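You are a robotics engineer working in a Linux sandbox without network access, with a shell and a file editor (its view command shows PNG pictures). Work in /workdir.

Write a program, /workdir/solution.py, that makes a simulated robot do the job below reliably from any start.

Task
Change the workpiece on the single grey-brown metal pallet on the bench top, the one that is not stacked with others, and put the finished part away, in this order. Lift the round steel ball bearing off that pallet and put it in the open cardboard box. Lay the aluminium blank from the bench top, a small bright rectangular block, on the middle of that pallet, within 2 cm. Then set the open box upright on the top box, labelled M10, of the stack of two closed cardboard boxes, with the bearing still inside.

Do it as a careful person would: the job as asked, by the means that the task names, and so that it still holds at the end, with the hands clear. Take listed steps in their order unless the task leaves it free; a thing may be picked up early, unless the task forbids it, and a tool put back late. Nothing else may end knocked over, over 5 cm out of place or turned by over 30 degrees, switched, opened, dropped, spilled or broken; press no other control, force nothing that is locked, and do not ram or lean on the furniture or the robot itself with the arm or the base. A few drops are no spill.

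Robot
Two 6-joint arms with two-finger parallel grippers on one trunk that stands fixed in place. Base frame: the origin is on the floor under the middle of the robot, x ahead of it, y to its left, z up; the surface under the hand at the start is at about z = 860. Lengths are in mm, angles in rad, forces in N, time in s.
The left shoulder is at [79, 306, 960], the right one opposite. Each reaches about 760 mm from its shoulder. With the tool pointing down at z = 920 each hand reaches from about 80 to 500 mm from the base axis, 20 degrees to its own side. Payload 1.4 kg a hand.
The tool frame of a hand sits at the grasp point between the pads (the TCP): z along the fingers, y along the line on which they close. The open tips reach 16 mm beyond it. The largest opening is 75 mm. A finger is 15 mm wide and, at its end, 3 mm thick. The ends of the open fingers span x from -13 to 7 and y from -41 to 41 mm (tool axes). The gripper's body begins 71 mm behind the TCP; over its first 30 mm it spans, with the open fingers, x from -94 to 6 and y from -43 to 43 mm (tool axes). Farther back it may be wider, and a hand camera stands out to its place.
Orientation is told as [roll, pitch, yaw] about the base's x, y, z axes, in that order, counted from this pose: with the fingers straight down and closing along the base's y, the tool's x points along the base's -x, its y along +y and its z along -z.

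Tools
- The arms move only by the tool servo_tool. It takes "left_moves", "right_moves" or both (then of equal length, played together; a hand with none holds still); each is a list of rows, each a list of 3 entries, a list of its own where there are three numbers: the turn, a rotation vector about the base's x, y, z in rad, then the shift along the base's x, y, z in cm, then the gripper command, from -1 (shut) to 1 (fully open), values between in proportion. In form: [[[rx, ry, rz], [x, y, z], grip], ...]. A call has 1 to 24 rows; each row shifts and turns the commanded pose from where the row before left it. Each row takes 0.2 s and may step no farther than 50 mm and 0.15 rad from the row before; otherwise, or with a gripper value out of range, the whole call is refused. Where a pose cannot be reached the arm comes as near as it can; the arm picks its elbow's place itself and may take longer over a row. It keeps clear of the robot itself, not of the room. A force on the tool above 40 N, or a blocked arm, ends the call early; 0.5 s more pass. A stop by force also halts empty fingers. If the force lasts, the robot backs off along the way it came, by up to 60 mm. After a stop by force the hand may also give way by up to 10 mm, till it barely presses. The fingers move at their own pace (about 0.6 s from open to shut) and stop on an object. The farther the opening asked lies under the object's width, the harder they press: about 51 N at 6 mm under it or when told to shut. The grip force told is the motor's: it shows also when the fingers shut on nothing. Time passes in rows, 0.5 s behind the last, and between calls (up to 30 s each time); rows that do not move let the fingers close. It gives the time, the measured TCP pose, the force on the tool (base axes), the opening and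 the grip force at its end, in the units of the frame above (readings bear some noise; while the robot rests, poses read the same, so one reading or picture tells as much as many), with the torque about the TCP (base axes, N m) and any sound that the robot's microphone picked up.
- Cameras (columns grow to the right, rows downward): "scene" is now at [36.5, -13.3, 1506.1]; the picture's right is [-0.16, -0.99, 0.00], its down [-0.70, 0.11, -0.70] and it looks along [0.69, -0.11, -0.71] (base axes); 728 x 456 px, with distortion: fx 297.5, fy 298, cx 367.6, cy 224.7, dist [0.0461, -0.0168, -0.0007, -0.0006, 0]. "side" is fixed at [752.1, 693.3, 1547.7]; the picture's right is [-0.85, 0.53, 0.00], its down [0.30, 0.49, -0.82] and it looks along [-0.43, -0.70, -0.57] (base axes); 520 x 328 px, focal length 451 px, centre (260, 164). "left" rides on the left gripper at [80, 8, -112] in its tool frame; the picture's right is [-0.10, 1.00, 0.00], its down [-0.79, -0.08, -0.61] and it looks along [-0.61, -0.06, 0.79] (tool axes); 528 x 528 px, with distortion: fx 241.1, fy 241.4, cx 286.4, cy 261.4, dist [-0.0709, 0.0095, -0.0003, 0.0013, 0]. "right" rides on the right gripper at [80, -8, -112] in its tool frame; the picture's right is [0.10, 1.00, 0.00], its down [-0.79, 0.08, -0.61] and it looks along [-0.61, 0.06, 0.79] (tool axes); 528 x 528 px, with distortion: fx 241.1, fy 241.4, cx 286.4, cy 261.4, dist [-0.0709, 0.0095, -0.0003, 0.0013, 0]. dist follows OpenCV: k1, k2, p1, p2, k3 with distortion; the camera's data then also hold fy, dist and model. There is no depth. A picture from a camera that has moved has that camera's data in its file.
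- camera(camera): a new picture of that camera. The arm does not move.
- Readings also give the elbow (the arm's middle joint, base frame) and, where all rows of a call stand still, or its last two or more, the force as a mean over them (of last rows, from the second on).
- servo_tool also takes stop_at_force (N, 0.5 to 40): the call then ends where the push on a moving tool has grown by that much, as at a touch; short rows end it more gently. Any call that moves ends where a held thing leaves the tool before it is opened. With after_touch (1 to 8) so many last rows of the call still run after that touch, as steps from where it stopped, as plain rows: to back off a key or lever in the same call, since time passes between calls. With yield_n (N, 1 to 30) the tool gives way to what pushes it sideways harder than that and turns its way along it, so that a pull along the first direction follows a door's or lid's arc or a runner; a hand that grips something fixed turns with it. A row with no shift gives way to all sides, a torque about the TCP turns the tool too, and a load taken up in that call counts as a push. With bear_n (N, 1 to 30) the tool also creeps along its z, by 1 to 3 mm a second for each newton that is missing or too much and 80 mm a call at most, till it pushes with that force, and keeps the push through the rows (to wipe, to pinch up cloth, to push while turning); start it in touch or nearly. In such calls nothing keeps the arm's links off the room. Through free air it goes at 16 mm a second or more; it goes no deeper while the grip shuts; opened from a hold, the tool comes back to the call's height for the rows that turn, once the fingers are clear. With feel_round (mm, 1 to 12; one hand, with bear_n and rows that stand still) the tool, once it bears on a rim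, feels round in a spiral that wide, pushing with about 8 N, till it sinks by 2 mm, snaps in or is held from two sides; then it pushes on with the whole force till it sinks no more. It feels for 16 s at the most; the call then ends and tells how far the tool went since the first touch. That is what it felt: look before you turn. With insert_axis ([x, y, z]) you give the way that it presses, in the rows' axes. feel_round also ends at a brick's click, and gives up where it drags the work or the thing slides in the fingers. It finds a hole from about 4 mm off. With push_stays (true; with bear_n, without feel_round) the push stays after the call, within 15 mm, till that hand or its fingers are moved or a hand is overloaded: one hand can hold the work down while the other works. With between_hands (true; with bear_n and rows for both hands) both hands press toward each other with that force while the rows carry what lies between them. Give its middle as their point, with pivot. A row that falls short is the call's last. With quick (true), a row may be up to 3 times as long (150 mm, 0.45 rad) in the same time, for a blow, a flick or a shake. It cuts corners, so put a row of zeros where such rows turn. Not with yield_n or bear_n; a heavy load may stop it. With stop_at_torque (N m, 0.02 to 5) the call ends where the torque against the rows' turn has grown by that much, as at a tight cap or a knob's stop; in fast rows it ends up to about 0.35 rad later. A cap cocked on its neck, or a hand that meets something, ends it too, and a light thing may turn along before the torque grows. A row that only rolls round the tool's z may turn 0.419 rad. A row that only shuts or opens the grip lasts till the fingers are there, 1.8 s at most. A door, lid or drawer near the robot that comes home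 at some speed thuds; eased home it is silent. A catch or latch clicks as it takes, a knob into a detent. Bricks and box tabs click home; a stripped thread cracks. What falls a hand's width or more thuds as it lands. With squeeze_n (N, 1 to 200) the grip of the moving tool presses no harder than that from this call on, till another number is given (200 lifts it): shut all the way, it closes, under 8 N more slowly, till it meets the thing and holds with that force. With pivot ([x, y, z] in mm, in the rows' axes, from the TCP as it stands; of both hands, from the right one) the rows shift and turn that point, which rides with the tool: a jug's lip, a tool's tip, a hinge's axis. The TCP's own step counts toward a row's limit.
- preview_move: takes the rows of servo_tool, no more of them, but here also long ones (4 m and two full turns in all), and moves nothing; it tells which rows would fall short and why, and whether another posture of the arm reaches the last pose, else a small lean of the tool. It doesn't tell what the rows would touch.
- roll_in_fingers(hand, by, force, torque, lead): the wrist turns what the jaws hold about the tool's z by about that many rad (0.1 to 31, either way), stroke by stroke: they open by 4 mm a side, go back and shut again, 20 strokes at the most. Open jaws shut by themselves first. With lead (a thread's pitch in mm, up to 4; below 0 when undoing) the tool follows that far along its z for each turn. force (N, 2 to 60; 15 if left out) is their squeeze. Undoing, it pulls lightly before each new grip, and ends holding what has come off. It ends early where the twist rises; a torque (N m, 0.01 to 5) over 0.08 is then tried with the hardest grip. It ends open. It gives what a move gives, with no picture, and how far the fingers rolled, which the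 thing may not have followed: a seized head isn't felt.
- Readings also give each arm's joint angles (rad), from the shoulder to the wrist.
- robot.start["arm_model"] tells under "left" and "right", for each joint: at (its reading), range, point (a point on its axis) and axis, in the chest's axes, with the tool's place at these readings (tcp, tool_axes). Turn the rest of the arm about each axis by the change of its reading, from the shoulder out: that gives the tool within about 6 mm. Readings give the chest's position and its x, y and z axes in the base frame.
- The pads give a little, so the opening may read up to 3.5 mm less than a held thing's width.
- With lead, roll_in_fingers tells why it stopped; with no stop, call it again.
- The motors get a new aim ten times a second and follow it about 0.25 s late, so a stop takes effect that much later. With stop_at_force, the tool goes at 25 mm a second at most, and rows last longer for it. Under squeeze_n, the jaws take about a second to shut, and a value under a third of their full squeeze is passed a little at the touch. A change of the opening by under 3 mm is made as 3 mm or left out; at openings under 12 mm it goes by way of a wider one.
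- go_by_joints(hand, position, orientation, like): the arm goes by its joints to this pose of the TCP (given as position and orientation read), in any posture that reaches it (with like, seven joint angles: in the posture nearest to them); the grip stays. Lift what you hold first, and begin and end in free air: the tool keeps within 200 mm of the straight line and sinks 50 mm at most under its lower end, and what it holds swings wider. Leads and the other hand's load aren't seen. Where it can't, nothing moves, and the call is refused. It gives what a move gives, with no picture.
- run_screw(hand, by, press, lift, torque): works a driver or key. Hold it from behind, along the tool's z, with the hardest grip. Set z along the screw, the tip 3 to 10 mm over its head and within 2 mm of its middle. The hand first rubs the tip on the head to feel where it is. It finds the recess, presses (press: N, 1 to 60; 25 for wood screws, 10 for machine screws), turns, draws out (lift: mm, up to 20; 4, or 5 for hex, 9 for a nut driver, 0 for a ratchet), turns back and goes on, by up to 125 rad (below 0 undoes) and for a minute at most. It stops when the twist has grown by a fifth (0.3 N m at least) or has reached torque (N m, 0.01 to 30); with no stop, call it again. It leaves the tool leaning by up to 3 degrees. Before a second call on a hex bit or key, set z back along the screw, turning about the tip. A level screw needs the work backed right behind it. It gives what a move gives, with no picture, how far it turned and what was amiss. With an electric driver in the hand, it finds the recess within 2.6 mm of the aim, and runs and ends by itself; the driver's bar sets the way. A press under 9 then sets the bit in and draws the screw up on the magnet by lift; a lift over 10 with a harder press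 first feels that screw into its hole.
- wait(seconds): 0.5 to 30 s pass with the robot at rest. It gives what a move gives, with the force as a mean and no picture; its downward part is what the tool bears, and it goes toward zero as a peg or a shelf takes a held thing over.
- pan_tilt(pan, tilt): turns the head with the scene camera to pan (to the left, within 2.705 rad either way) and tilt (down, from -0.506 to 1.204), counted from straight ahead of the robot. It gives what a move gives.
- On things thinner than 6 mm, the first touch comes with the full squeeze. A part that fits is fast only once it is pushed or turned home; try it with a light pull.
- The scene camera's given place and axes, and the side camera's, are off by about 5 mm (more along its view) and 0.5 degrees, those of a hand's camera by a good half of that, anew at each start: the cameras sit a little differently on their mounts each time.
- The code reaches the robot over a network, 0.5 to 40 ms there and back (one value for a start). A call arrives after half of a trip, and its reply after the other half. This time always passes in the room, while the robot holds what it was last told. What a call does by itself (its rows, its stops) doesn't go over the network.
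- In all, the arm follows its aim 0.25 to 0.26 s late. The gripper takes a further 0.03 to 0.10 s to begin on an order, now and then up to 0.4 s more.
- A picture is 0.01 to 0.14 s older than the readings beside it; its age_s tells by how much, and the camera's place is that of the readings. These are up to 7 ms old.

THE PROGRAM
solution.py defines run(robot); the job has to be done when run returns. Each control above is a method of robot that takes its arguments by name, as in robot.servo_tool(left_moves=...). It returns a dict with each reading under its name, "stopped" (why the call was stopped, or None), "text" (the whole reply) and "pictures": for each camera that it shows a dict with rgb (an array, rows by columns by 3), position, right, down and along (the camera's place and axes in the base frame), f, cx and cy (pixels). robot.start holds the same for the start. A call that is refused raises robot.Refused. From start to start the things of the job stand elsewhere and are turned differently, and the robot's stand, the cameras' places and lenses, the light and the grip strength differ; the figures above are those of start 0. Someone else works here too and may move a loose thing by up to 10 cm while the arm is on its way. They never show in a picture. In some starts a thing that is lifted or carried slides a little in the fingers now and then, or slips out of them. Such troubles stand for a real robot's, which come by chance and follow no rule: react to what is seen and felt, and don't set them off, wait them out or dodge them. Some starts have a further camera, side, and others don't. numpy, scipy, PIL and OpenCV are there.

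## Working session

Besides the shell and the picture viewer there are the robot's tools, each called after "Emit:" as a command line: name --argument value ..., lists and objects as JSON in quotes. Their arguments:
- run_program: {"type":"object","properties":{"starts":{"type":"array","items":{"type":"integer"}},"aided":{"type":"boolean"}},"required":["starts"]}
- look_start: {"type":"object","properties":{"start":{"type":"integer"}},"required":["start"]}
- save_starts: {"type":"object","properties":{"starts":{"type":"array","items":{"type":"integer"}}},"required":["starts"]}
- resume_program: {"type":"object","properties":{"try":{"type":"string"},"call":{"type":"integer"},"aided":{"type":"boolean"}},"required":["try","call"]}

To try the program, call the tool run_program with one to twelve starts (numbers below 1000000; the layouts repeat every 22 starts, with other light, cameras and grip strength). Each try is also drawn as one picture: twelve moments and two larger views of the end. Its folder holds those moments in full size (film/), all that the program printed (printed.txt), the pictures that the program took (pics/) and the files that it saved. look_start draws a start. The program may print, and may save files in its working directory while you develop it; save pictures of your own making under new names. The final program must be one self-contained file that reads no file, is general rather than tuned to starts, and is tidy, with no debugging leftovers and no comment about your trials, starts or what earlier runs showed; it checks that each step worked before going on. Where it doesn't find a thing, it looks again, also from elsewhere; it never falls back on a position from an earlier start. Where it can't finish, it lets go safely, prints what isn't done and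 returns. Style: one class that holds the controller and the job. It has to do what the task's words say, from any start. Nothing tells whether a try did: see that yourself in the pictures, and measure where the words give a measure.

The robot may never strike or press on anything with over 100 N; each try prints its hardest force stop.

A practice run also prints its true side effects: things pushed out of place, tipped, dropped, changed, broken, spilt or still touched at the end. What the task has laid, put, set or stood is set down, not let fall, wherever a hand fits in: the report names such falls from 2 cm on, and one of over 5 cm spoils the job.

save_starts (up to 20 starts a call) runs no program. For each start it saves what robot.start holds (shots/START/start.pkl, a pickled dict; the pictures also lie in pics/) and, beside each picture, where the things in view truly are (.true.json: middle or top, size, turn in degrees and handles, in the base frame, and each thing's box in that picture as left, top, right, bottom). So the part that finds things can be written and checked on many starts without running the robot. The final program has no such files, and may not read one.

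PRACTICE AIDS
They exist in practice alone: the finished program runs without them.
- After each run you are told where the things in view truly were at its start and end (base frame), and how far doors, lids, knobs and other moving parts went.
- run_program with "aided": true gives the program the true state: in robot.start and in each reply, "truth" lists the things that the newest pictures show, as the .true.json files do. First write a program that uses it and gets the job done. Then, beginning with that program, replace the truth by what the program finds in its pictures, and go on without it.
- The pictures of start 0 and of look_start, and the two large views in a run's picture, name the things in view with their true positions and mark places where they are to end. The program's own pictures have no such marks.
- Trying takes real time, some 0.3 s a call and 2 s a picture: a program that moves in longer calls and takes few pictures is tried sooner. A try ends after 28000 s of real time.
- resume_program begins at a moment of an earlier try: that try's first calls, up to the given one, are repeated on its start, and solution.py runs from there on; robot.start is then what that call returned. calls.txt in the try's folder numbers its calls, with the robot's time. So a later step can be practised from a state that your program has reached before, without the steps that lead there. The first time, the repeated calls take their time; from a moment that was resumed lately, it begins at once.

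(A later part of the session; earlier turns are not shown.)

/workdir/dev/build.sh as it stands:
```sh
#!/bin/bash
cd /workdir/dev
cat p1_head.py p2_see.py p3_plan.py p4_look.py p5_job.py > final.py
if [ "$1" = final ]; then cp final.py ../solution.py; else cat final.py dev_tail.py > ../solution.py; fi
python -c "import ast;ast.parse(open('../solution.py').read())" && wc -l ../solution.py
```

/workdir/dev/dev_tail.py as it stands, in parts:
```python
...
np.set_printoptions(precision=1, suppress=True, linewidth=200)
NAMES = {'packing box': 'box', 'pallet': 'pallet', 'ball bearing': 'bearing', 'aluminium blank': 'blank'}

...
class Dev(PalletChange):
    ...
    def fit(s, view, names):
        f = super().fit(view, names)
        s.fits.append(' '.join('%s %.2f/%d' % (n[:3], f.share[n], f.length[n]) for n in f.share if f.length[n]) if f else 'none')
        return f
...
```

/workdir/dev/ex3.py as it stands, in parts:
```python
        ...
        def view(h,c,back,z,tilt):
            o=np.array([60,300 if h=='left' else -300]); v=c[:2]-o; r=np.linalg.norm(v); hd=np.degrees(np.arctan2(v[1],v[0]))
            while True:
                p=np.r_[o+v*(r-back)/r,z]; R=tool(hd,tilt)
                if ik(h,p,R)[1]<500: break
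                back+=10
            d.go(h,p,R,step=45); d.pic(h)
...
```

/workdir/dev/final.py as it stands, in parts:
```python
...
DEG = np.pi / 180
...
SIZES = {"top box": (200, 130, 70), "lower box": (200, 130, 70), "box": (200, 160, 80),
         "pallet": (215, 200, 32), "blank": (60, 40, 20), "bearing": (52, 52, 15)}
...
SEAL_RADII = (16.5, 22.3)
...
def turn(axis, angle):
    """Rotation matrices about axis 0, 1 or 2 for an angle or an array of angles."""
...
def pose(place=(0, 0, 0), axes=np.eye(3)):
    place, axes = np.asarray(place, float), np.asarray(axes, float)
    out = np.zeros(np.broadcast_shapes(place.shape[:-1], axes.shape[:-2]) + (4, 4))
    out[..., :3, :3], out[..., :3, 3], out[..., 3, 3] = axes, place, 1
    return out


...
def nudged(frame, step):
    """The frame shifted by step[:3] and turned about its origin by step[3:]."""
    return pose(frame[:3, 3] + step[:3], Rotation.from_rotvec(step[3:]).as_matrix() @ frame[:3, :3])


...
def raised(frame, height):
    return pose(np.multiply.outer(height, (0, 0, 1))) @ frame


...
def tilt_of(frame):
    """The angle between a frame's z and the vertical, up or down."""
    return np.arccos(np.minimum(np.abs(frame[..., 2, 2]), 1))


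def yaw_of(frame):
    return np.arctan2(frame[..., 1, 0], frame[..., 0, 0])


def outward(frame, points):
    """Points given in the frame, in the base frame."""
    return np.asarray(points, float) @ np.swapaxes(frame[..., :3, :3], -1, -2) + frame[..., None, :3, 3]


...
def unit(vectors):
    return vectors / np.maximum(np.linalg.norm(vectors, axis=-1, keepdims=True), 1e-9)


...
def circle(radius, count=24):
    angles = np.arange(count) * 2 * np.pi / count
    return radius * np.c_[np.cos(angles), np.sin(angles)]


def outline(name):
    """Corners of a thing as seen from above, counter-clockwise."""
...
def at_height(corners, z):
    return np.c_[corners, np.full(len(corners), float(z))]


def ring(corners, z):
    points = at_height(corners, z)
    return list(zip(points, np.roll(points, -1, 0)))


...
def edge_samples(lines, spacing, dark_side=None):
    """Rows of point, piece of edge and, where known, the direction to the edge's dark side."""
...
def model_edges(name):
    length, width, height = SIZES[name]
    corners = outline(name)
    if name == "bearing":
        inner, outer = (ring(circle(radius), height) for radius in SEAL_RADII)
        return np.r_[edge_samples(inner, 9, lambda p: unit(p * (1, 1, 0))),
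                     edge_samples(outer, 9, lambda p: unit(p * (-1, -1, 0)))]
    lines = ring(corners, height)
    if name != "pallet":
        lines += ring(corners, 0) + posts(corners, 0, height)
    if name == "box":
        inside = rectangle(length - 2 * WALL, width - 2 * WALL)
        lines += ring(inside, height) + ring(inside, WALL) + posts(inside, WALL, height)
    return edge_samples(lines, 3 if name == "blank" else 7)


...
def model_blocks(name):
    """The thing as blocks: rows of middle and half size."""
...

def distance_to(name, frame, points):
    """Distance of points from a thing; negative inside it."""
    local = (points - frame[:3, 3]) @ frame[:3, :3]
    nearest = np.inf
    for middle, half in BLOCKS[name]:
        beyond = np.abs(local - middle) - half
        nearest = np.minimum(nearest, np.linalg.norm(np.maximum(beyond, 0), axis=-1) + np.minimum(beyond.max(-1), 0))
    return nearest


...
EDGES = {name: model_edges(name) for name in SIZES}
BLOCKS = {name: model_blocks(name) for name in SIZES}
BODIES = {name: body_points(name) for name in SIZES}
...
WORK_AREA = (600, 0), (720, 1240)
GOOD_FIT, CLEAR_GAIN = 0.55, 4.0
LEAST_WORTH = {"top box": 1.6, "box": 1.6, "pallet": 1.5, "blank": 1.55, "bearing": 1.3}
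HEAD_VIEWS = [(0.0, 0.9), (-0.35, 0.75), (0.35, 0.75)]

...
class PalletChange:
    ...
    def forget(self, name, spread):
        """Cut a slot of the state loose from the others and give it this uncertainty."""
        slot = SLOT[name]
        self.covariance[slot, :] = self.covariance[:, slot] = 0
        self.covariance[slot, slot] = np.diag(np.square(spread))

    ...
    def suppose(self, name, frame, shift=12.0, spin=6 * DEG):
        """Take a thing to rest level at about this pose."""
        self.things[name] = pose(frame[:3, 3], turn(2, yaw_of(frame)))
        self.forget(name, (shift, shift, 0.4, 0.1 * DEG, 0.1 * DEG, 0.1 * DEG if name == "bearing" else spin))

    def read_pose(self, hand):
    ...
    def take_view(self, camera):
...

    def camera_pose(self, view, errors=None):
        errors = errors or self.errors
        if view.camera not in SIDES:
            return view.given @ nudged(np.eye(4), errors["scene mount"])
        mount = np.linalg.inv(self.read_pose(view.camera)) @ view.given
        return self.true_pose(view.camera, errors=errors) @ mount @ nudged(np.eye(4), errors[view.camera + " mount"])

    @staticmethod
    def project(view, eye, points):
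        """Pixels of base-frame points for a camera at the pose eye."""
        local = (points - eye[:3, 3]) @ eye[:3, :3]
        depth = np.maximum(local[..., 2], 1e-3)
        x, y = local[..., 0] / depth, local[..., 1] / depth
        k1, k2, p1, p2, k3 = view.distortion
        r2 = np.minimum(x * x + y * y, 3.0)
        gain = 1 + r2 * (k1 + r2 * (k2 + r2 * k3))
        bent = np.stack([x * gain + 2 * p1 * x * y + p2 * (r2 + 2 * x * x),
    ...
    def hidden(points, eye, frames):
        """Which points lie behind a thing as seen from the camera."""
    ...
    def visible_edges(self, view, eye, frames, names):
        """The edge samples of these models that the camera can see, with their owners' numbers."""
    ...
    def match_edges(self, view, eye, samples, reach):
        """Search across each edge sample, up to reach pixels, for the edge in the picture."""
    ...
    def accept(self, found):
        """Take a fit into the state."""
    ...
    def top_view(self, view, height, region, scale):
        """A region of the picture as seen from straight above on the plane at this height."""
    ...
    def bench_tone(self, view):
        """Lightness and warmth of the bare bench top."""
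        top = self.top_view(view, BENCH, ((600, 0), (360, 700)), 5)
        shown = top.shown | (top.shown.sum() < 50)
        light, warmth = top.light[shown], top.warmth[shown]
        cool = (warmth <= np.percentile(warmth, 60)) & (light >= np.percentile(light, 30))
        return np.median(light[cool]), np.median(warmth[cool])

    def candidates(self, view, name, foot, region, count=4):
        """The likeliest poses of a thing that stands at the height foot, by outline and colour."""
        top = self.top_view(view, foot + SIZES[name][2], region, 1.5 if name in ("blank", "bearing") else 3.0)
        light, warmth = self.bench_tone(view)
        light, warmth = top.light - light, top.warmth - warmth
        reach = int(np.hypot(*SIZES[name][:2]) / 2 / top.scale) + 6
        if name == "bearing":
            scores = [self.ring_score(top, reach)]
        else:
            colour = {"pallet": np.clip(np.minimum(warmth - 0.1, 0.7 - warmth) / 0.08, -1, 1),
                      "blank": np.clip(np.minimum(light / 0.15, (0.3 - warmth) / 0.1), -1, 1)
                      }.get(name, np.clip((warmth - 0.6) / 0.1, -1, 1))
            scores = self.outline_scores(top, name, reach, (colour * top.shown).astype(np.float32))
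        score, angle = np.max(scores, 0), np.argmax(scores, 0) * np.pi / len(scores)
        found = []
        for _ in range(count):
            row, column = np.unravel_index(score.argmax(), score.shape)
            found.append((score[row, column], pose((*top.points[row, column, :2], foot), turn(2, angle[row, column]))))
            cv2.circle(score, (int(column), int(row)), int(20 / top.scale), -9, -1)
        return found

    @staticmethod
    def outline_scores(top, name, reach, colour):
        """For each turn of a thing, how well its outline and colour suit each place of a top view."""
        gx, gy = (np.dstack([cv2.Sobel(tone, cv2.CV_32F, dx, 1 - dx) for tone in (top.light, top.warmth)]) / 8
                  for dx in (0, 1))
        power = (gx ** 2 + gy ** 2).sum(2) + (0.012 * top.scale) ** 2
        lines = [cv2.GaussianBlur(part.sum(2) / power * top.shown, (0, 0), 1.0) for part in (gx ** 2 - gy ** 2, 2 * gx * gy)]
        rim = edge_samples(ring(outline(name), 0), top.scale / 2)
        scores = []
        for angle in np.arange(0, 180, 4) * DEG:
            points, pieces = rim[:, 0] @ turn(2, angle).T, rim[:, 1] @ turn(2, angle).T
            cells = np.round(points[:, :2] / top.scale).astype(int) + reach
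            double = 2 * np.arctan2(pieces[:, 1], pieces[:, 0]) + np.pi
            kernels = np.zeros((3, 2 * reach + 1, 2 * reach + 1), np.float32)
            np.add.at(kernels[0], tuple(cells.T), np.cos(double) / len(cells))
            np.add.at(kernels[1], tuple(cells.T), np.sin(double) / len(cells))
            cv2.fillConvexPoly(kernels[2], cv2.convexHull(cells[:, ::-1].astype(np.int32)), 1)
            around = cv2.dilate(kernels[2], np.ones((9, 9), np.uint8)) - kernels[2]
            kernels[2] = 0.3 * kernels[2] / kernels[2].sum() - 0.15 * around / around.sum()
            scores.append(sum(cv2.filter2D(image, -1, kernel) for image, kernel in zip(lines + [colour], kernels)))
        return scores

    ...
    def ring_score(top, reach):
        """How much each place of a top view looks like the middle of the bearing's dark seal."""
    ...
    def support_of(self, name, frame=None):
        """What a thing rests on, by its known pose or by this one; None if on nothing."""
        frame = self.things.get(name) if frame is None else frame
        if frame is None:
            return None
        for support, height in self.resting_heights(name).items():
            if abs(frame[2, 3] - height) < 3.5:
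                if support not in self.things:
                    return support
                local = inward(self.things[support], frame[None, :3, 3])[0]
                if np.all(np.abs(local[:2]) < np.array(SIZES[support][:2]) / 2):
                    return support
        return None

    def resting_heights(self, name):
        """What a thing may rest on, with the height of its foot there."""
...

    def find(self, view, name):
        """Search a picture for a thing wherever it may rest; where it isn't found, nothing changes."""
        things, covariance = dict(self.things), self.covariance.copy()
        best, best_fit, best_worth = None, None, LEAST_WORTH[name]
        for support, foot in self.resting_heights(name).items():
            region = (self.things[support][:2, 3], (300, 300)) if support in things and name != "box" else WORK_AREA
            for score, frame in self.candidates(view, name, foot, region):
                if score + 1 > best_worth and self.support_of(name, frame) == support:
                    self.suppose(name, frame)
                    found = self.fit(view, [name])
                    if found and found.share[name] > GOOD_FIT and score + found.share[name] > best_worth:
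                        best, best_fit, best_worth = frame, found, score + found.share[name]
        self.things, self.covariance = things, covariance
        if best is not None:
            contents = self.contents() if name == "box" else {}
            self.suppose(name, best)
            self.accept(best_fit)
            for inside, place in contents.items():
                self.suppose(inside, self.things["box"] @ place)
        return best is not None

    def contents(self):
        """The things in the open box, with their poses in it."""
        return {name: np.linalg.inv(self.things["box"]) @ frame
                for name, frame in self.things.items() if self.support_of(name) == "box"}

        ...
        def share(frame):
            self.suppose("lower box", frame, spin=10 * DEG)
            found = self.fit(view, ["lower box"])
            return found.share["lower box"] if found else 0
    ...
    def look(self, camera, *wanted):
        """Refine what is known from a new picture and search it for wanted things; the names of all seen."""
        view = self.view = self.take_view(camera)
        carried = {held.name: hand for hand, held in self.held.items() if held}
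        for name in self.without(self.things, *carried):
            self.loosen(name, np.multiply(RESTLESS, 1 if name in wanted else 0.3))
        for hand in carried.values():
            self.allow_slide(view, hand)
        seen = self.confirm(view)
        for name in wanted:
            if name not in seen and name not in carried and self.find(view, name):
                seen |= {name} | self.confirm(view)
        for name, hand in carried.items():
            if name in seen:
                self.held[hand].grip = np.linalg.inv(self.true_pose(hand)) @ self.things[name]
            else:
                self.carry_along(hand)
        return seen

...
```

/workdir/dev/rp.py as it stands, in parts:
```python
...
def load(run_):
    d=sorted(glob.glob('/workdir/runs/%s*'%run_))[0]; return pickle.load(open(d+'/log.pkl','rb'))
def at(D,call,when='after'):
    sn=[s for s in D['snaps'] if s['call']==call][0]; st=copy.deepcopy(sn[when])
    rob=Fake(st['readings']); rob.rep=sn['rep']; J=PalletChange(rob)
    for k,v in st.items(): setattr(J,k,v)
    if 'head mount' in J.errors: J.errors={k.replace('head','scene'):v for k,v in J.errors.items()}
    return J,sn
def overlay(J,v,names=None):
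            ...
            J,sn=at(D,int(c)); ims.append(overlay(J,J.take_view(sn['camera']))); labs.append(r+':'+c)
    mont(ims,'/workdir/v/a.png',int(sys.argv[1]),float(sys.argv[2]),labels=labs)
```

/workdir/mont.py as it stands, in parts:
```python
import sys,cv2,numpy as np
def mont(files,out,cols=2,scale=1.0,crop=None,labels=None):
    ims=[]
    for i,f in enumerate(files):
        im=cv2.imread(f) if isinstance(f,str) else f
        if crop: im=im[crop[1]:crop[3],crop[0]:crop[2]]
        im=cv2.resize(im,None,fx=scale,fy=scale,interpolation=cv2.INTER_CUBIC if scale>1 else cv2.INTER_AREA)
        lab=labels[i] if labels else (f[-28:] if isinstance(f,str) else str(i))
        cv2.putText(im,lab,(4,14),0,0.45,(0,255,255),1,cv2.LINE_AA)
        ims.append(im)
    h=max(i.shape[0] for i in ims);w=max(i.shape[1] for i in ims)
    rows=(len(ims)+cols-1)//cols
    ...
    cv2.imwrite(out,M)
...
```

```bash
cd /workdir/dev; cat > t_c28.py <<'P'
from rp import *
D=load(sys.argv[1]); J,sn=at(D,int(sys.argv[2]),'before')
v=J.take_view('scene'); print('bench tone',J.bench_tone(v),'grain',v.grain)
for name,foot in (('top box',930),('box',860),('pallet',860),('blank',860)):
    for score,frame in J.candidates(v,name,foot,WORK_AREA):
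        J.suppose(name,frame); f=J.fit(v,[name])
        print(name,'%.2f'%score,frame[:2,3],'%.0f'%(yaw_of(frame)/DEG),f and '%.2f/%d'%(f.share[name],f.length[name]))
    J.things.pop(name); J.find(v,name)
print([ (t['name'],t['centre']) for t in sn['rep']['truth'] if t['name'] in ('pallet','packing box')])
J,sn=at(D,int(sys.argv[2]))
top=J.top_view(v,892,WORK_AREA,3.0); w=top.warmth-J.bench_tone(v)[1]
W=cv2.applyColorMap(np.clip((w+0.3)*200,0,255).astype(np.uint8)[::-1,::-1],cv2.COLORMAP_JET)
mont([v.rgb[...,::-1].copy(),overlay(J,v),cv2.resize(W,(728,456))],'/workdir/v/a.png',2,1.0)
P
python t_c28.py 013_start28 6
```

```text
bench tone (np.float32(5.2179337), np.float32(-0.092553996)) grain 0.005020949989557266
top box 1.17 [543. 265.] 0 0.76/423
top box 0.83 [561. 262.] 0 0.76/423
top box 0.80 [540. -26.] 164 0.47/403
top box 0.78 [495. 262.] 0 0.73/427
box 1.10 [627. -11.] 72 0.77/720
box 0.81 [600. -23.] 164 0.48/715
box 0.77 [606. 286.] 4 0.67/221
box 0.76 [573.   4.] 72 0.43/763
pallet 0.88 [ 522. -287.] 0 0.67/272
pallet 0.70 [ 495. -281.] 92 0.61/281
pallet 0.67 [ 540. -284.] 88 0.61/268
pallet 0.59 [669.  -8.] 72 1.00/58
blank 1.15 [459. -98.] 156 0.92/121
blank 0.66 [ 924. -371.] 88 0.69/89
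blank 0.65 [ 667.5 -545. ] 176 0.47/107
blank 0.59 [ 240. -620.] 104 0.49/175
[('packing box', [624.0, 3.0, 900.0]), ('pallet', [511.0, -270.0, 876.0])]
```

View /workdir/v/a.png

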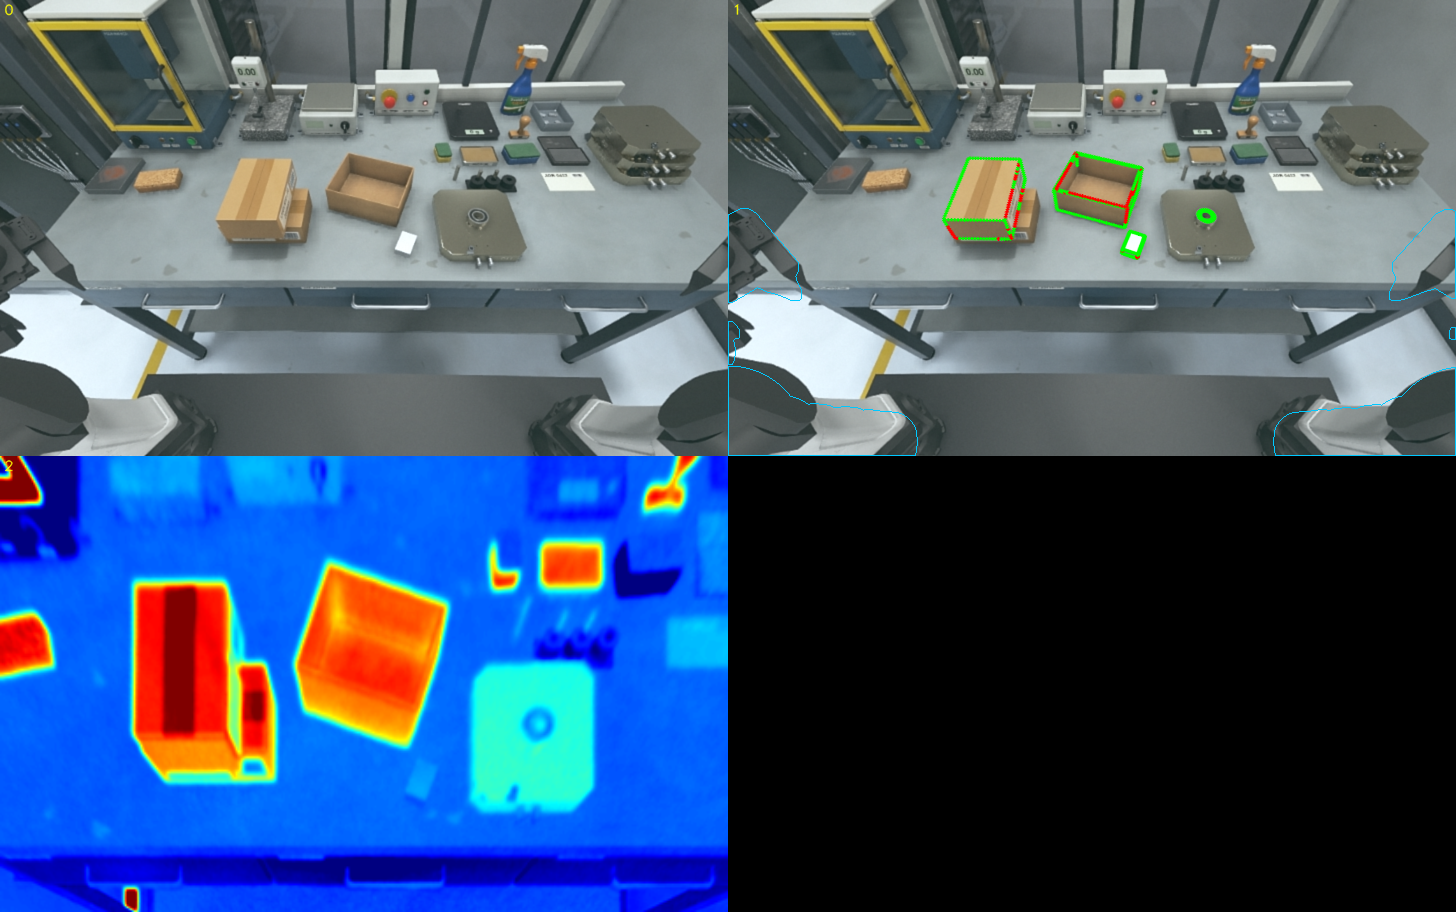

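```bash
cd /workdir/dev; cat > t_c2.py <<'P'
from rp import *
ims=[]
for a in sys.argv[1:]:
    r,c=a.split(':'); D=load(r); J,sn=at(D,int(c)); v=J.take_view('scene'); eye=J.camera_pose(v)
    u=J.project(v,eye,J.things['pallet'][:3,3]).astype(int); x0,y0=u[0]-70,u[1]-60
    im=cv2.resize(v.rgb[y0:y0+105,x0:x0+140,::-1],None,fx=5,fy=5,interpolation=cv2.INTER_CUBIC)
    S,o=J.visible_edges(v,eye,J.things,['pallet']); m=J.match_edges(v,eye,S,3); tol=0.6+0.3*np.linalg.norm(m.pull,axis=1)
    for p,d,cl,t in zip(J.project(v,eye,S[:,0]),m.miss,m.clarity,tol): cv2.circle(im,tuple(((p-(x0,y0)+.5)*5).astype(int)),2,(0,255,0) if abs(d)<1.3*t and cl>0 else (0,0,255),-1)
    ims.append(im)
mont(ims,'/workdir/v/a.png',2,1.0)
P
python t_c2.py 013_start28:55 013_start22:27; for f in /workdir/runs/0{09,10,11,12,13}*/notes.txt; do grep -m1 "look scene" $f | grep -o "top 0.[0-9]*/[0-9]* box.*|" | tail -1 | sed 's/.*; //; s/|.*//' | awk -v f=$(basename $(dirname $f)) '{print f, $0}'; done | sort -k7 | head -12
```

```text
011_start146 top 0.73/410 box 0.78/684 pal 0.75/259 bla 0.71/118 bea 0.92/81 
013_start22 top 0.80/421 box 0.77/720 pal 0.76/273 bla 0.92/125 bea 0.91/85 
011_start133 top 0.74/516 box 0.76/883 pal 0.77/317 bla 0.73/154 bea 0.98/99 
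010_start130 top 0.82/394 box 0.83/647 pal 0.78/250 bla 0.87/119 bea 0.97/78 
011_start169 top 0.85/496 box 0.79/835 pal 0.78/318 bla 0.81/145 bea 0.97/100 
011_start145 top 0.78/404 box 0.80/651 pal 0.79/257 bla 0.84/126 bea 0.97/80 
013_start31 top 0.77/448 box 0.74/702 pal 0.80/285 bla 0.80/135 bea 0.97/89 
009_start13 top 0.77/401 box 0.82/647 pal 0.81/256 bla 0.84/126 bea 0.87/80 
012_start12 top 0.82/498 box 0.78/831 pal 0.81/309 bla 0.85/149 bea 0.97/96 
010_start115 top 0.80/417 box 0.78/718 pal 0.82/273 bla 0.78/129 bea 0.93/85 
009_start11 top 0.74/441 box 0.76/729 pal 0.82/273 bla 0.83/124 bea 0.97/85 
012_start3 top 0.73/425 box 0.77/737 pal 0.83/268 bla 0.85/128 bea 0.98/83 
```

View /workdir/v/a.png

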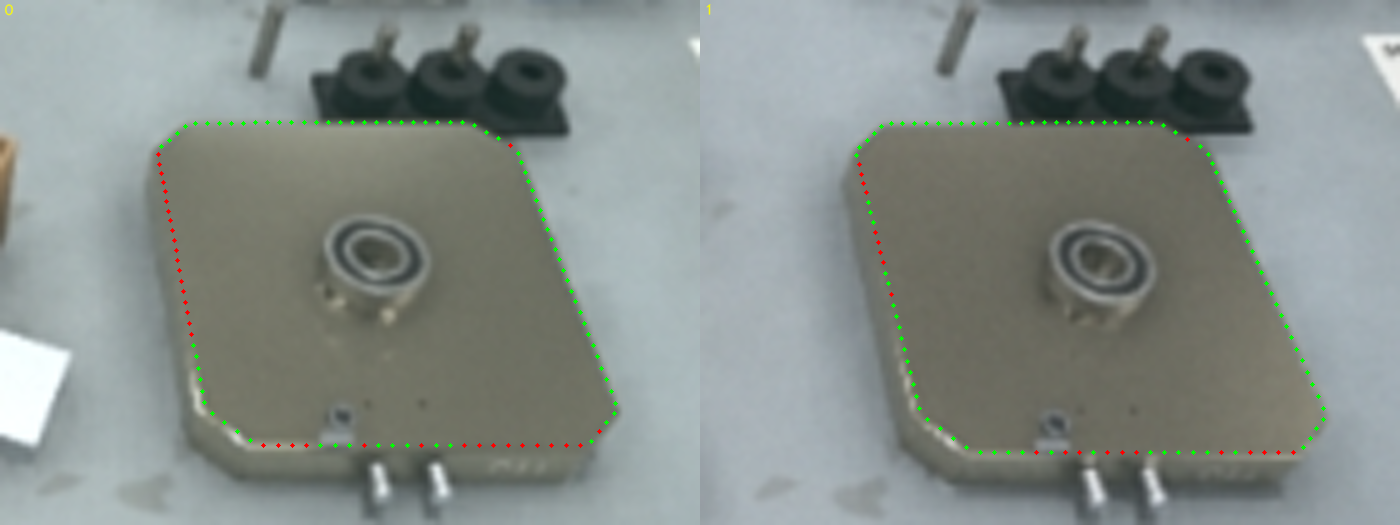

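```bash
cd /workdir/dev; cat > t_low.py <<'P'
from rp import *
res={}
hs=np.arange(-4,17,2)
for d in sorted(glob.glob('/workdir/runs/01[0-3]*'))[::3]:
    D=pickle.load(open(d+'/log.pkl','rb'))
    for sn in D['snaps'][1:9]:
        J,_=at(D,sn['call'])
        if 'pallet' not in J.things: continue
        v=J.take_view(sn['camera']); eye=J.camera_pose(v); row=[]
        for h in hs:
            EDGES['pallet']=edge_samples(ring(outline('pallet'),h),7)
            BLOCKS['pallet']=model_blocks('pallet')
            BLOCKS['pallet'][:,0,2]=(32+h)/2; BLOCKS['pallet'][:,1,2]=(32-h)/2
            S,o=J.visible_edges(v,eye,J.things,['pallet'])
            if len(S)<15: break
            m=J.match_edges(v,eye,S,3); tol=0.6+0.3*np.linalg.norm(m.pull,axis=1)
            f=(m.clarity>0)*np.exp(-0.5*(m.miss/(1.3*tol))**2); row.append([(f*m.length).sum()/m.length.sum(),(f*m.clarity*m.length).sum()/m.length.sum()])
        else: res.setdefault('scene' if sn['camera']=='scene' else 'hand',[]).append(row)
print(hs)
for k,v in res.items():
    v=np.array(v); print(k,len(v)); print(v.mean(0).T); print(np.percentile(v[...,0],10,axis=0))
P
python t_low.py
```

```text
[-4 -2  0  2  4  6  8 10 12 14 16]
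hand 59
[[0.51 0.56 0.64 0.6  0.52 0.48 0.46 0.42 0.35 0.29 0.28]
 [0.32 0.36 0.41 0.38 0.31 0.27 0.25 0.22 0.17 0.14 0.13]]
[0.3  0.4  0.45 0.42 0.34 0.3  0.27 0.25 0.18 0.16 0.15]
scene 12
[[0.73 0.7  0.64 0.56 0.52 0.54 0.57 0.62 0.61 0.56 0.5 ]
 [0.48 0.47 0.42 0.36 0.33 0.33 0.35 0.38 0.37 0.34 0.3 ]]
[0.62 0.63 0.55 0.44 0.37 0.4  0.41 0.49 0.48 0.45 0.41]
```

```bash
cd /workdir/dev; cat > t_st.py <<'P'
from rp import *
ims=[];labs=[]
for r in sys.argv[1:]:
    D=load(r)
    for sn in D['snaps'][-3:]:
        J,_=at(D,sn['call']); v=J.take_view(sn['camera']); eye=J.camera_pose(v)
        c=[t for s in D['snaps'][-3:] for t in s['rep']['truth'] if t['name']=='ball bearing'][0]['centre']
        u=J.project(v,eye,np.array(c)); h=50 if sn['camera']=='scene' else 100
        im=cv2.getRectSubPix(v.rgb[...,::-1].copy(),(2*h,2*h),tuple(map(float,u))); ims.append(cv2.resize(im,(300,300),interpolation=cv2.INTER_CUBIC)); labs.append(r[-7:]+' '+sn['camera'])
mont(ims,'/workdir/v/a.png',6,0.85,labels=labs)
P
python t_st.py 013_start24 013_start25 013_start26 013_start29 013_start28 013_start22
```

```text
(no output)
```

View /workdir/v/a.png

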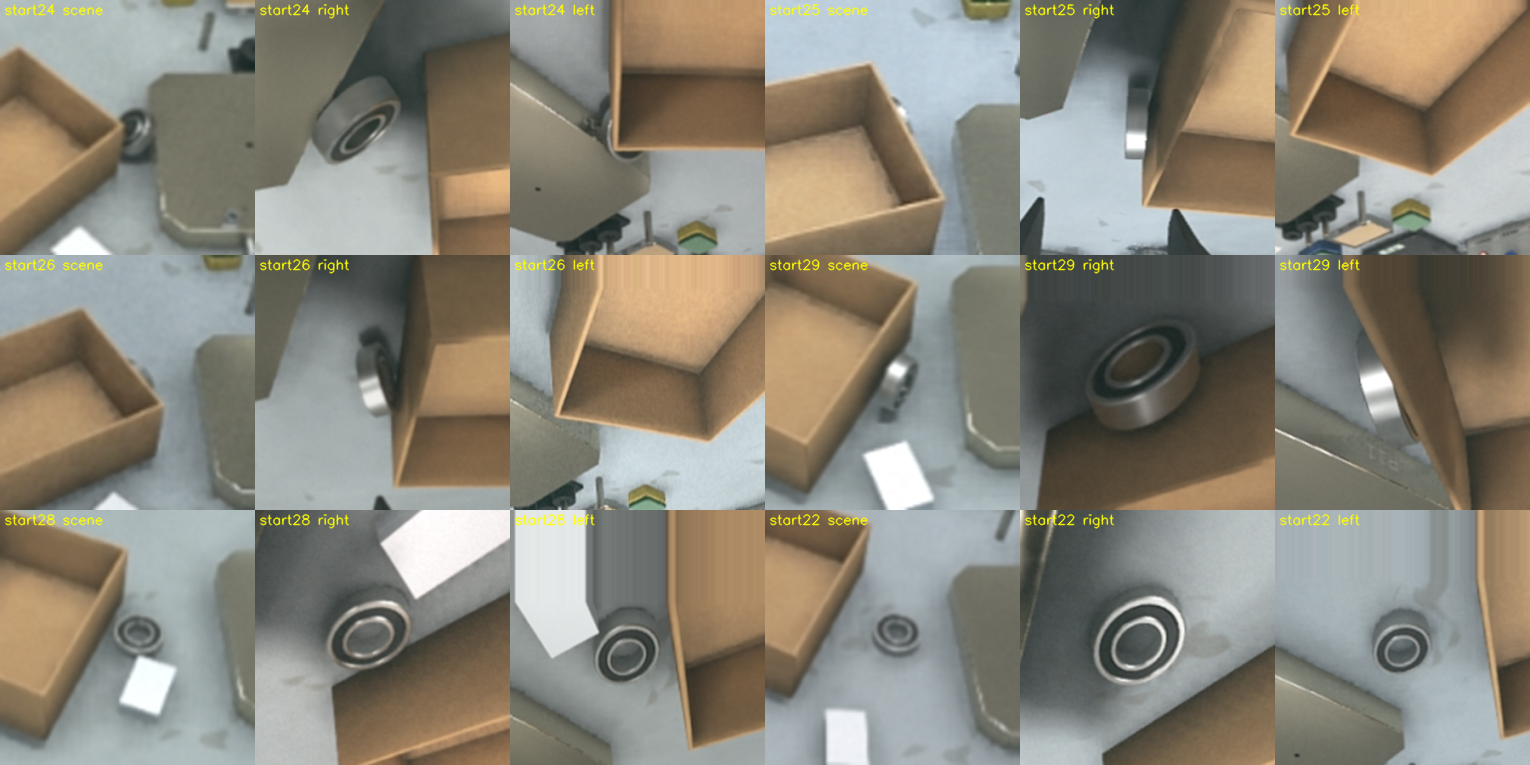

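```bash
cd /workdir/dev; mkdir -p bak1; cp p?_*.py final.py bak1/; python - <<'P'
import re
def sub(f,a,b,n=1):
    s=open(f).read(); assert s.count(a)>=1,(f,a); assert n is None or s.count(a)==n,(f,a,s.count(a)); open(f,'w').write(s.replace(a,b))
# ---- head
sub('p1_head.py','''def outward(frame, points):''','''def levelled(frame):
    return pose(frame[:3, 3], turn(2, yaw_of(frame)))


def outward(frame, points):''')
sub('p1_head.py','''        inner, outer = (ring(circle(radius), height) for radius in SEAL_RADII)''',
'''        inner, outer = (ring(circle(radius), 0) + ring(circle(radius), height) for radius in SEAL_RADII)''')
sub('p1_head.py','''def distance_to(name, frame, points):''','''def foot_of(name, frame):
    """The height of a thing's lowest point."""
    return outward(frame, BODIES[name])[:, 2].min()


def distance_to(name, frame, points):''')
sub('p1_head.py','''HEAD_VIEWS =''','''TIPPED = 30 * DEG
TIPPED_AXES = [turn(2, heading * DEG) @ turn(1, tilt * DEG) for heading in range(0, 360, 15) for tilt in (42, 58, 74, 90)]
HEAD_VIEWS =''')
# ---- see
sub('p2_see.py','''        """Take a thing to rest level at about this pose."""
        self.things[name] = pose(frame[:3, 3], turn(2, yaw_of(frame)))
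        self.forget(name, (shift, shift, 0.4, 0.1 * DEG, 0.1 * DEG, 0.1 * DEG if name == "bearing" else spin))
''','''        """Take a thing to rest at about this pose; level, unless it is clearly tipped."""
        if tilt_of(frame) > TIPPED:
            self.things[name] = frame
            self.forget(name, (shift, shift, 2.5, spin, spin, spin))
        else:
            self.things[name] = levelled(frame)
            self.forget(name, (shift, shift, 0.4, 0.1 * DEG, 0.1 * DEG, 0.1 * DEG if name == "bearing" else spin))
''')
s=open('p2_see.py').read()
i=s.index('    def candidates(self'); j=s.index('    @staticmethod\n    def outline_scores')
s=s[:i]+'''    def candidates(self, view, name, rest, region, others):
        """The likeliest poses of a thing that is as high and as tipped as the pose rest, with their scores."""
        face = outward(rest, [(0, 0, SIZES[name][2])])[0]
        top = self.top_view(view, face[2], region, {"blank": 1.5, "bearing": 2.5}.get(name, 3.0))
        top.shown &= ~self.hidden(top.points.reshape(-1, 3), self.camera_pose(view), others).reshape(top.shown.shape)
        if name == "bearing":
            scores = [self.ring_score(view, top, rest[:3, :3])]
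        else:
            light, warmth = self.bench_tone(view)
            light, warmth = top.light - light, top.warmth - warmth
            colour = {"pallet": np.minimum(warmth - 0.1, 0.7 - warmth) / 0.08,
                      "blank": np.minimum(light / 0.15, (0.3 - warmth) / 0.1)}.get(name, (warmth - 0.6) / 0.1)
            scores = self.outline_scores(top, name, (np.clip(colour, -1, 1) * top.shown).astype(np.float32))
        score, angle = np.max(scores, 0), np.argmax(scores, 0) * np.pi / len(scores)
        found = []
        for _ in range(4):
            cell = np.unravel_index(score.argmax(), score.shape)
            found.append((score[cell], pose(top.points[cell] - face, turn(2, angle[cell])) @ rest))
            cv2.circle(score, (int(cell[1]), int(cell[0])), int(20 / top.scale), -9, -1)
        return found

'''+s[j:]
s=s.replace('def outline_scores(top, name, reach, colour):','def outline_scores(top, name, colour):')
s=s.replace('''        rim = edge_samples(ring(outline(name), 0), top.scale / 2)
''','''        rim = edge_samples(ring(outline(name), 0), top.scale / 2)
        reach = int(np.hypot(*SIZES[name][:2]) / 2 / top.scale) + 6
''')
i=s.index('    @staticmethod\n    def ring_score')
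s=s[:i]+'''    def ring_score(self, view, top, axes):
        """How much each place of a top view looks like the middle of the bearing's dark seal, turned to these axes."""
        eye, light = self.camera_pose(view), view.tones[..., 0].copy()
        radii = SEAL_RADII[0] - 2.0, np.mean(SEAL_RADII), SEAL_RADII[1] + 2.0
        dips = []
        for way in at_height(circle(1.0, 12), 0) @ axes.T:
            grids = (self.project(view, eye, top.points + radius * way).astype(np.float32) for radius in radii)
            inner, seal, outer = (cv2.remap(light, grid, None, cv2.INTER_LINEAR) for grid in grids)
            dips += [inner - seal, outer - seal]
        facing = unit(eye[:3, 3] - top.points) @ axes[:, 2] > 0.25
        return np.mean(np.clip(np.array(dips) / 0.12, -1, 1), 0) * (top.shown & facing)
'''
open('p2_see.py','w').write(s)
# ---- look
s=open('p4_look.py').read()
s=s.replace("            if abs(frame[2, 3] - height) < 3.5:","            if abs(foot_of(name, frame) - height) < 8:")
i=s.index('    def find(self'); j=s.index('    def contents(self')
s=s[:i]+'''    def search(self, view, name, attitudes, area, others):
        """Possible poses of a thing in these attitudes on whatever it may rest on, with their scores, the best first."""
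        found = []
        for support, foot in self.resting_heights(name).items():
            region = (self.things[support][:2, 3], (300, 300)) if support in self.things and name != "box" else area
            for rest in pose((0, 0, 0), attitudes):
                for score, frame in self.candidates(view, name, raised(rest, foot - foot_of(name, rest)), region, others):
                    body = outward(frame, BODIES[name])
                    if self.support_of(name, frame) == support and all(
                            distance_to(other, place, body).min() > -9 for other, place in others.items()):
                        found.append((score, frame))
        return sorted(found, key=lambda entry: -entry[0])[:12]

    def find(self, view, name, seen, attitudes=(np.eye(3),), area=WORK_AREA):
        """Search a picture for a thing, among those seen in it; where it isn't found, nothing changes."""
        things, covariance = dict(self.things), self.covariance.copy()
        best, best_fit, best_worth = None, None, LEAST_WORTH[name]
        for score, frame in self.search(view, name, attitudes, area, {other: things[other] for other in seen}):
            if score + 1 > best_worth:
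                self.suppose(name, frame)
                found = self.fit(view, [name])
                if found and found.share[name] > GOOD_FIT and score + found.share[name] > best_worth:
                    best, best_fit, best_worth = frame, found, score + found.share[name]
        self.things, self.covariance = things, covariance
        if best is not None:
            contents = self.contents() if name == "box" else {}
            self.suppose(name, best)
            self.accept(best_fit)
            for inside, place in contents.items():
                self.suppose(inside, self.things["box"] @ place)
        return best is not None

'''+s[j:]
s=s.replace("self.find(view, name):","self.find(view, name, seen):")
open('p4_look.py','w').write(s)
P
./build.sh; cat > t_tip.py <<'P'
from rp import *
from multiprocessing import Pool
def job(a):
    r,call=a; D=load(r); J,sn=at(D,call); v=J.take_view(sn['camera'])
    tr=[t for s in D['snaps'] if abs(s['call']-call)<8 for t in s['rep']['truth'] if t['name']=='ball bearing'][-1]
    J.things.pop('bearing',None); others=dict(J.things); out='%s %d %s truth %s tilt %s\n'%(r,call,sn['camera'],tr['centre'],tr.get('tilt'))
    gap=((J.things['pallet']+J.things['box'])[:2,3]/2,(440,440))
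    for lab,att,area in (('flat',[np.eye(3)],WORK_AREA),('tip',TIPPED_AXES,gap)):
        t=time.time(); C=J.search(v,'bearing',att,area,others); t=time.time()-t; R=[]
        for sc,fr in C[:8]:
            J.suppose('bearing',fr); f=J.fit(v,['bearing'])
            if f:
                F=nudged(J.things['bearing'],f.steps[-6:]); R.append((sc+f.share['bearing'],sc,f.share['bearing'],f.length['bearing'],outward(F,[(0,0,7.5)])[0]-tr['centre'],tilt_of(F)/DEG,np.arctan2(F[1,2],F[0,2])/DEG))
        J.things.pop('bearing',None)
        for x in sorted(R,key=lambda x:-x[0])[:2 if lab=='tip' else 1]: out+='    %s %.1fs worth %.2f (%.2f %.2f/%d) err %s tilt %.0f dir %.0f\n'%((lab,t)+x[:4]+(x[4].round(),)+x[5:])
    return out
if __name__=='__main__':
    jobs=[]
    for a in sys.argv[1:]:
        r,_,cs=a.partition(':'); jobs+=[(r,int(c)) for c in cs.split(',')] if cs else [(r,s['call']) for s in load(r)['snaps'][-3:]]
    with Pool(4) as p: print(''.join(p.map(job,jobs,1)))
P
nproc; OMP_NUM_THREADS=1 python t_tip.py 013_start24 013_start25 013_start26 013_start29 013_start28 013_start30 012_start7:81,83
```

```text
1623 ../solution.py
2
013_start24 70 scene truth [546.0, -99.0, 883.0] tilt 137
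    flat 1.0s worth 1.07 (0.47 0.60/57) err [ 344. -340.  -16.] tilt 0 dir 157
    tip 23.7s worth 0.92 (0.42 0.50/54) err [-23. -13.  -0.] tilt 42 dir 121
    tip 23.7s worth 0.92 (0.42 0.50/54) err [-23. -16.   3.] tilt 57 dir 121
013_start24 73 right truth [546.0, -99.0, 883.0] tilt 137
    flat 1.2s worth 0.86 (0.42 0.44/126) err [ 280. -128.  -16.] tilt 0 dir 20
    tip 24.3s worth 1.77 (0.81 0.96/243) err [  7. -14.  -0.] tilt 43 dir 93
    tip 24.3s worth 1.33 (0.64 0.70/292) err [-16. -30.  31.] tilt 46 dir 88
013_start24 76 left truth [546.0, -99.0, 883.0] tilt 137
    flat 1.0s worth 0.85 (0.39 0.45/81) err [ 268. -102.  -15.] tilt 0 dir 126
    tip 24.2s worth 1.16 (0.58 0.58/152) err [-194. -196.    4.] tilt 88 dir 152
    tip 24.2s worth 1.06 (0.51 0.55/144) err [-207. -191.    3.] tilt 61 dir 2
013_start25 68 scene truth [606.0, -113.0, 886.0] tilt 90
    flat 1.2s worth 1.30 (0.67 0.62/74) err [ 291. -366.  -19.] tilt 0 dir -178
    tip 23.7s worth 1.05 (0.43 0.62/115) err [-211. -150.    1.] tilt 74 dir 119
    tip 23.7s worth 0.97 (0.42 0.56/116) err [-209. -150.    1.] tilt 76 dir 132
013_start25 71 right truth [606.0, -113.0, 886.0] tilt 90
    flat 0.7s worth 0.88 (0.42 0.46/127) err [ 197. -166.  -19.] tilt 0 dir 153
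    tip 25.0s worth 1.06 (0.58 0.48/176) err [  94. -200.   -3.] tilt 42 dir -109
    tip 25.0s worth 1.03 (0.51 0.52/204) err [ 110. -217.   -1.] tilt 88 dir -167
013_start25 75 left truth [606.0, -113.0, 886.0] tilt 90
    flat 0.8s worth 0.86 (0.39 0.47/78) err [  76. -263.  -18.] tilt 0 dir 107
    tip 24.1s worth 1.10 (0.56 0.53/212) err [-194. -103.   30.] tilt 41 dir 178
    tip 24.1s worth 1.06 (0.59 0.47/102) err [  98. -255.    0.] tilt 76 dir 151
013_start26 78 scene truth [612.0, -96.0, 886.0] tilt 90
    flat 0.8s worth 1.06 (0.50 0.56/59) err [ 340. -396.  -19.] tilt 0 dir 173
    tip 23.1s worth 0.83 (0.37 0.46/82) err [ 153. -265.    0.] tilt 58 dir 136
    tip 23.1s worth 0.76 (0.37 0.39/78) err [ 151. -223.    0.] tilt 58 dir 120
013_start26 81 right truth [612.0, -96.0, 886.0] tilt 90
    flat 0.8s worth 0.84 (0.43 0.41/113) err [ 225. -138.  -18.] tilt 0 dir 154
    tip 24.2s worth 1.20 (0.60 0.60/134) err [-3. -3. -0.] tilt 82 dir 149
    tip 24.2s worth 1.18 (0.73 0.45/166) err [6. 4. 1.] tilt 39 dir -82
013_start26 84 left truth [612.0, -96.0, 886.0] tilt 90
    flat 0.8s worth 0.78 (0.40 0.38/201) err [ 24.  50. -14.] tilt 0 dir 146
    tip 23.4s worth 1.07 (0.51 0.56/207) err [-151. -124.   30.] tilt 43 dir 177
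    tip 23.4s worth 1.02 (0.49 0.53/208) err [-151. -124.   33.] tilt 52 dir 170
013_start29 77 scene truth [487.0, -63.0, 886.0] tilt 90
    flat 0.8s worth 1.10 (0.50 0.60/67) err [ 406. -376.  -19.] tilt 0 dir -176
    tip 22.8s worth 1.18 (0.64 0.54/80) err [ 6. -9. -3.] tilt 43 dir 104
    tip 22.8s worth 1.03 (0.54 0.49/95) err [10.  0. -0.] tilt 59 dir -148
013_start29 80 right truth [487.0, -63.0, 886.0] tilt 90
    flat 0.9s worth 0.78 (0.37 0.41/308) err [  2.  -0. -18.] tilt 0 dir 100
    tip 23.7s worth 1.91 (0.96 0.95/347) err [-0. -4. -0.] tilt 90 dir -122
    tip 23.7s worth 1.54 (0.61 0.94/345) err [ 0. -4. -3.] tilt 88 dir -122
013_start29 83 left truth [487.0, -63.0, 886.0] tilt 90
    flat 0.8s worth 0.95 (0.42 0.54/187) err [ 19. -33. -18.] tilt 0 dir 143
    tip 24.5s worth 1.33 (0.75 0.58/185) err [129. -93.  33.] tilt 89 dir 166
    tip 24.5s worth 1.27 (0.71 0.56/186) err [116. -90.  33.] tilt 57 dir 93
013_start28 81 scene truth [525.0, -81.0, 867.0] tilt 180
    flat 0.7s worth 1.67 (0.77 0.91/64) err [  1. -12.   0.] tilt 0 dir -14
    tip 21.6s worth 1.51 (0.63 0.88/72) err [ -2. -12.  20.] tilt 85 dir 167
    tip 21.6s worth 1.47 (0.59 0.88/75) err [ -3. -11.  19.] tilt 78 dir 166
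013_start28 83 right truth [525.0, -81.0, 867.0] tilt 180
    flat 0.7s worth 1.93 (1.00 0.93/239) err [  0. -13.   0.] tilt 0 dir 41
    tip 23.3s worth 1.65 (0.85 0.81/285) err [ -1. -14.  15.] tilt 90 dir -133
    tip 23.3s worth 1.56 (0.74 0.82/285) err [ -0. -13.  14.] tilt 88 dir -131
013_start28 86 left truth [525.0, -81.0, 867.0] tilt 180
    flat 0.8s worth 1.94 (1.00 0.94/201) err [  0. -12.   0.] tilt 0 dir -22
    tip 24.1s worth 1.85 (1.00 0.85/211) err [ -2. -10.  17.] tilt 89 dir 148
    tip 24.1s worth 1.74 (0.90 0.84/210) err [ -2. -11.  17.] tilt 89 dir 146
013_start30 123 scene truth [534.0, -9.0, 871.0] tilt 180
    flat 0.7s worth 1.87 (0.92 0.95/87) err [ 1. -4.  1.] tilt 0 dir 0
    tip 22.5s worth 1.66 (0.70 0.96/84) err [-2. -4. 20.] tilt 86 dir 180
    tip 22.5s worth 1.56 (0.61 0.94/87) err [-2. -4. 19.] tilt 81 dir 180
013_start30 126 right truth [534.0, -9.0, 871.0] tilt 180
    flat 0.7s worth 1.67 (0.72 0.94/161) err [-0. -6.  1.] tilt 0 dir 9
    tip 24.5s worth 1.51 (0.68 0.83/155) err [ -4. -12.  18.] tilt 85 dir -146
    tip 24.5s worth 1.17 (0.57 0.60/170) err [-16. -15.  21.] tilt 72 dir -111
013_start30 129 left truth [534.0, -9.0, 871.0] tilt 180
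    flat 0.8s worth 1.87 (0.98 0.90/365) err [ 1. -6.  1.] tilt 0 dir -17
    tip 21.5s worth 1.47 (0.83 0.64/380) err [-4. -5. 19.] tilt 89 dir 162
    tip 21.5s worth 1.40 (0.76 0.64/386) err [-5. -2. 20.] tilt 90 dir 158
012_start7 81 scene truth [479.0, -107.0, 886.0] tilt 124
    flat 0.7s worth 1.12 (0.51 0.61/72) err [ 414. -332.  -19.] tilt 0 dir -171
    tip 20.7s worth 1.73 (0.83 0.89/91) err [-1. -5.  0.] tilt 58 dir 91
    tip 20.7s worth 1.68 (0.77 0.91/91) err [3. 6. 1.] tilt 71 dir -133
012_start7 83 scene truth [479.0, -107.0, 886.0] tilt 124
    flat 0.8s worth 1.07 (0.53 0.54/61) err [ 416. -329.  -19.] tilt 0 dir -172
    tip 20.5s worth 1.54 (0.67 0.87/91) err [-1. -2.  0.] tilt 57 dir 91
    tip 20.5s worth 1.45 (0.61 0.84/92) err [4. 9. 1.] tilt 72 dir -131
```

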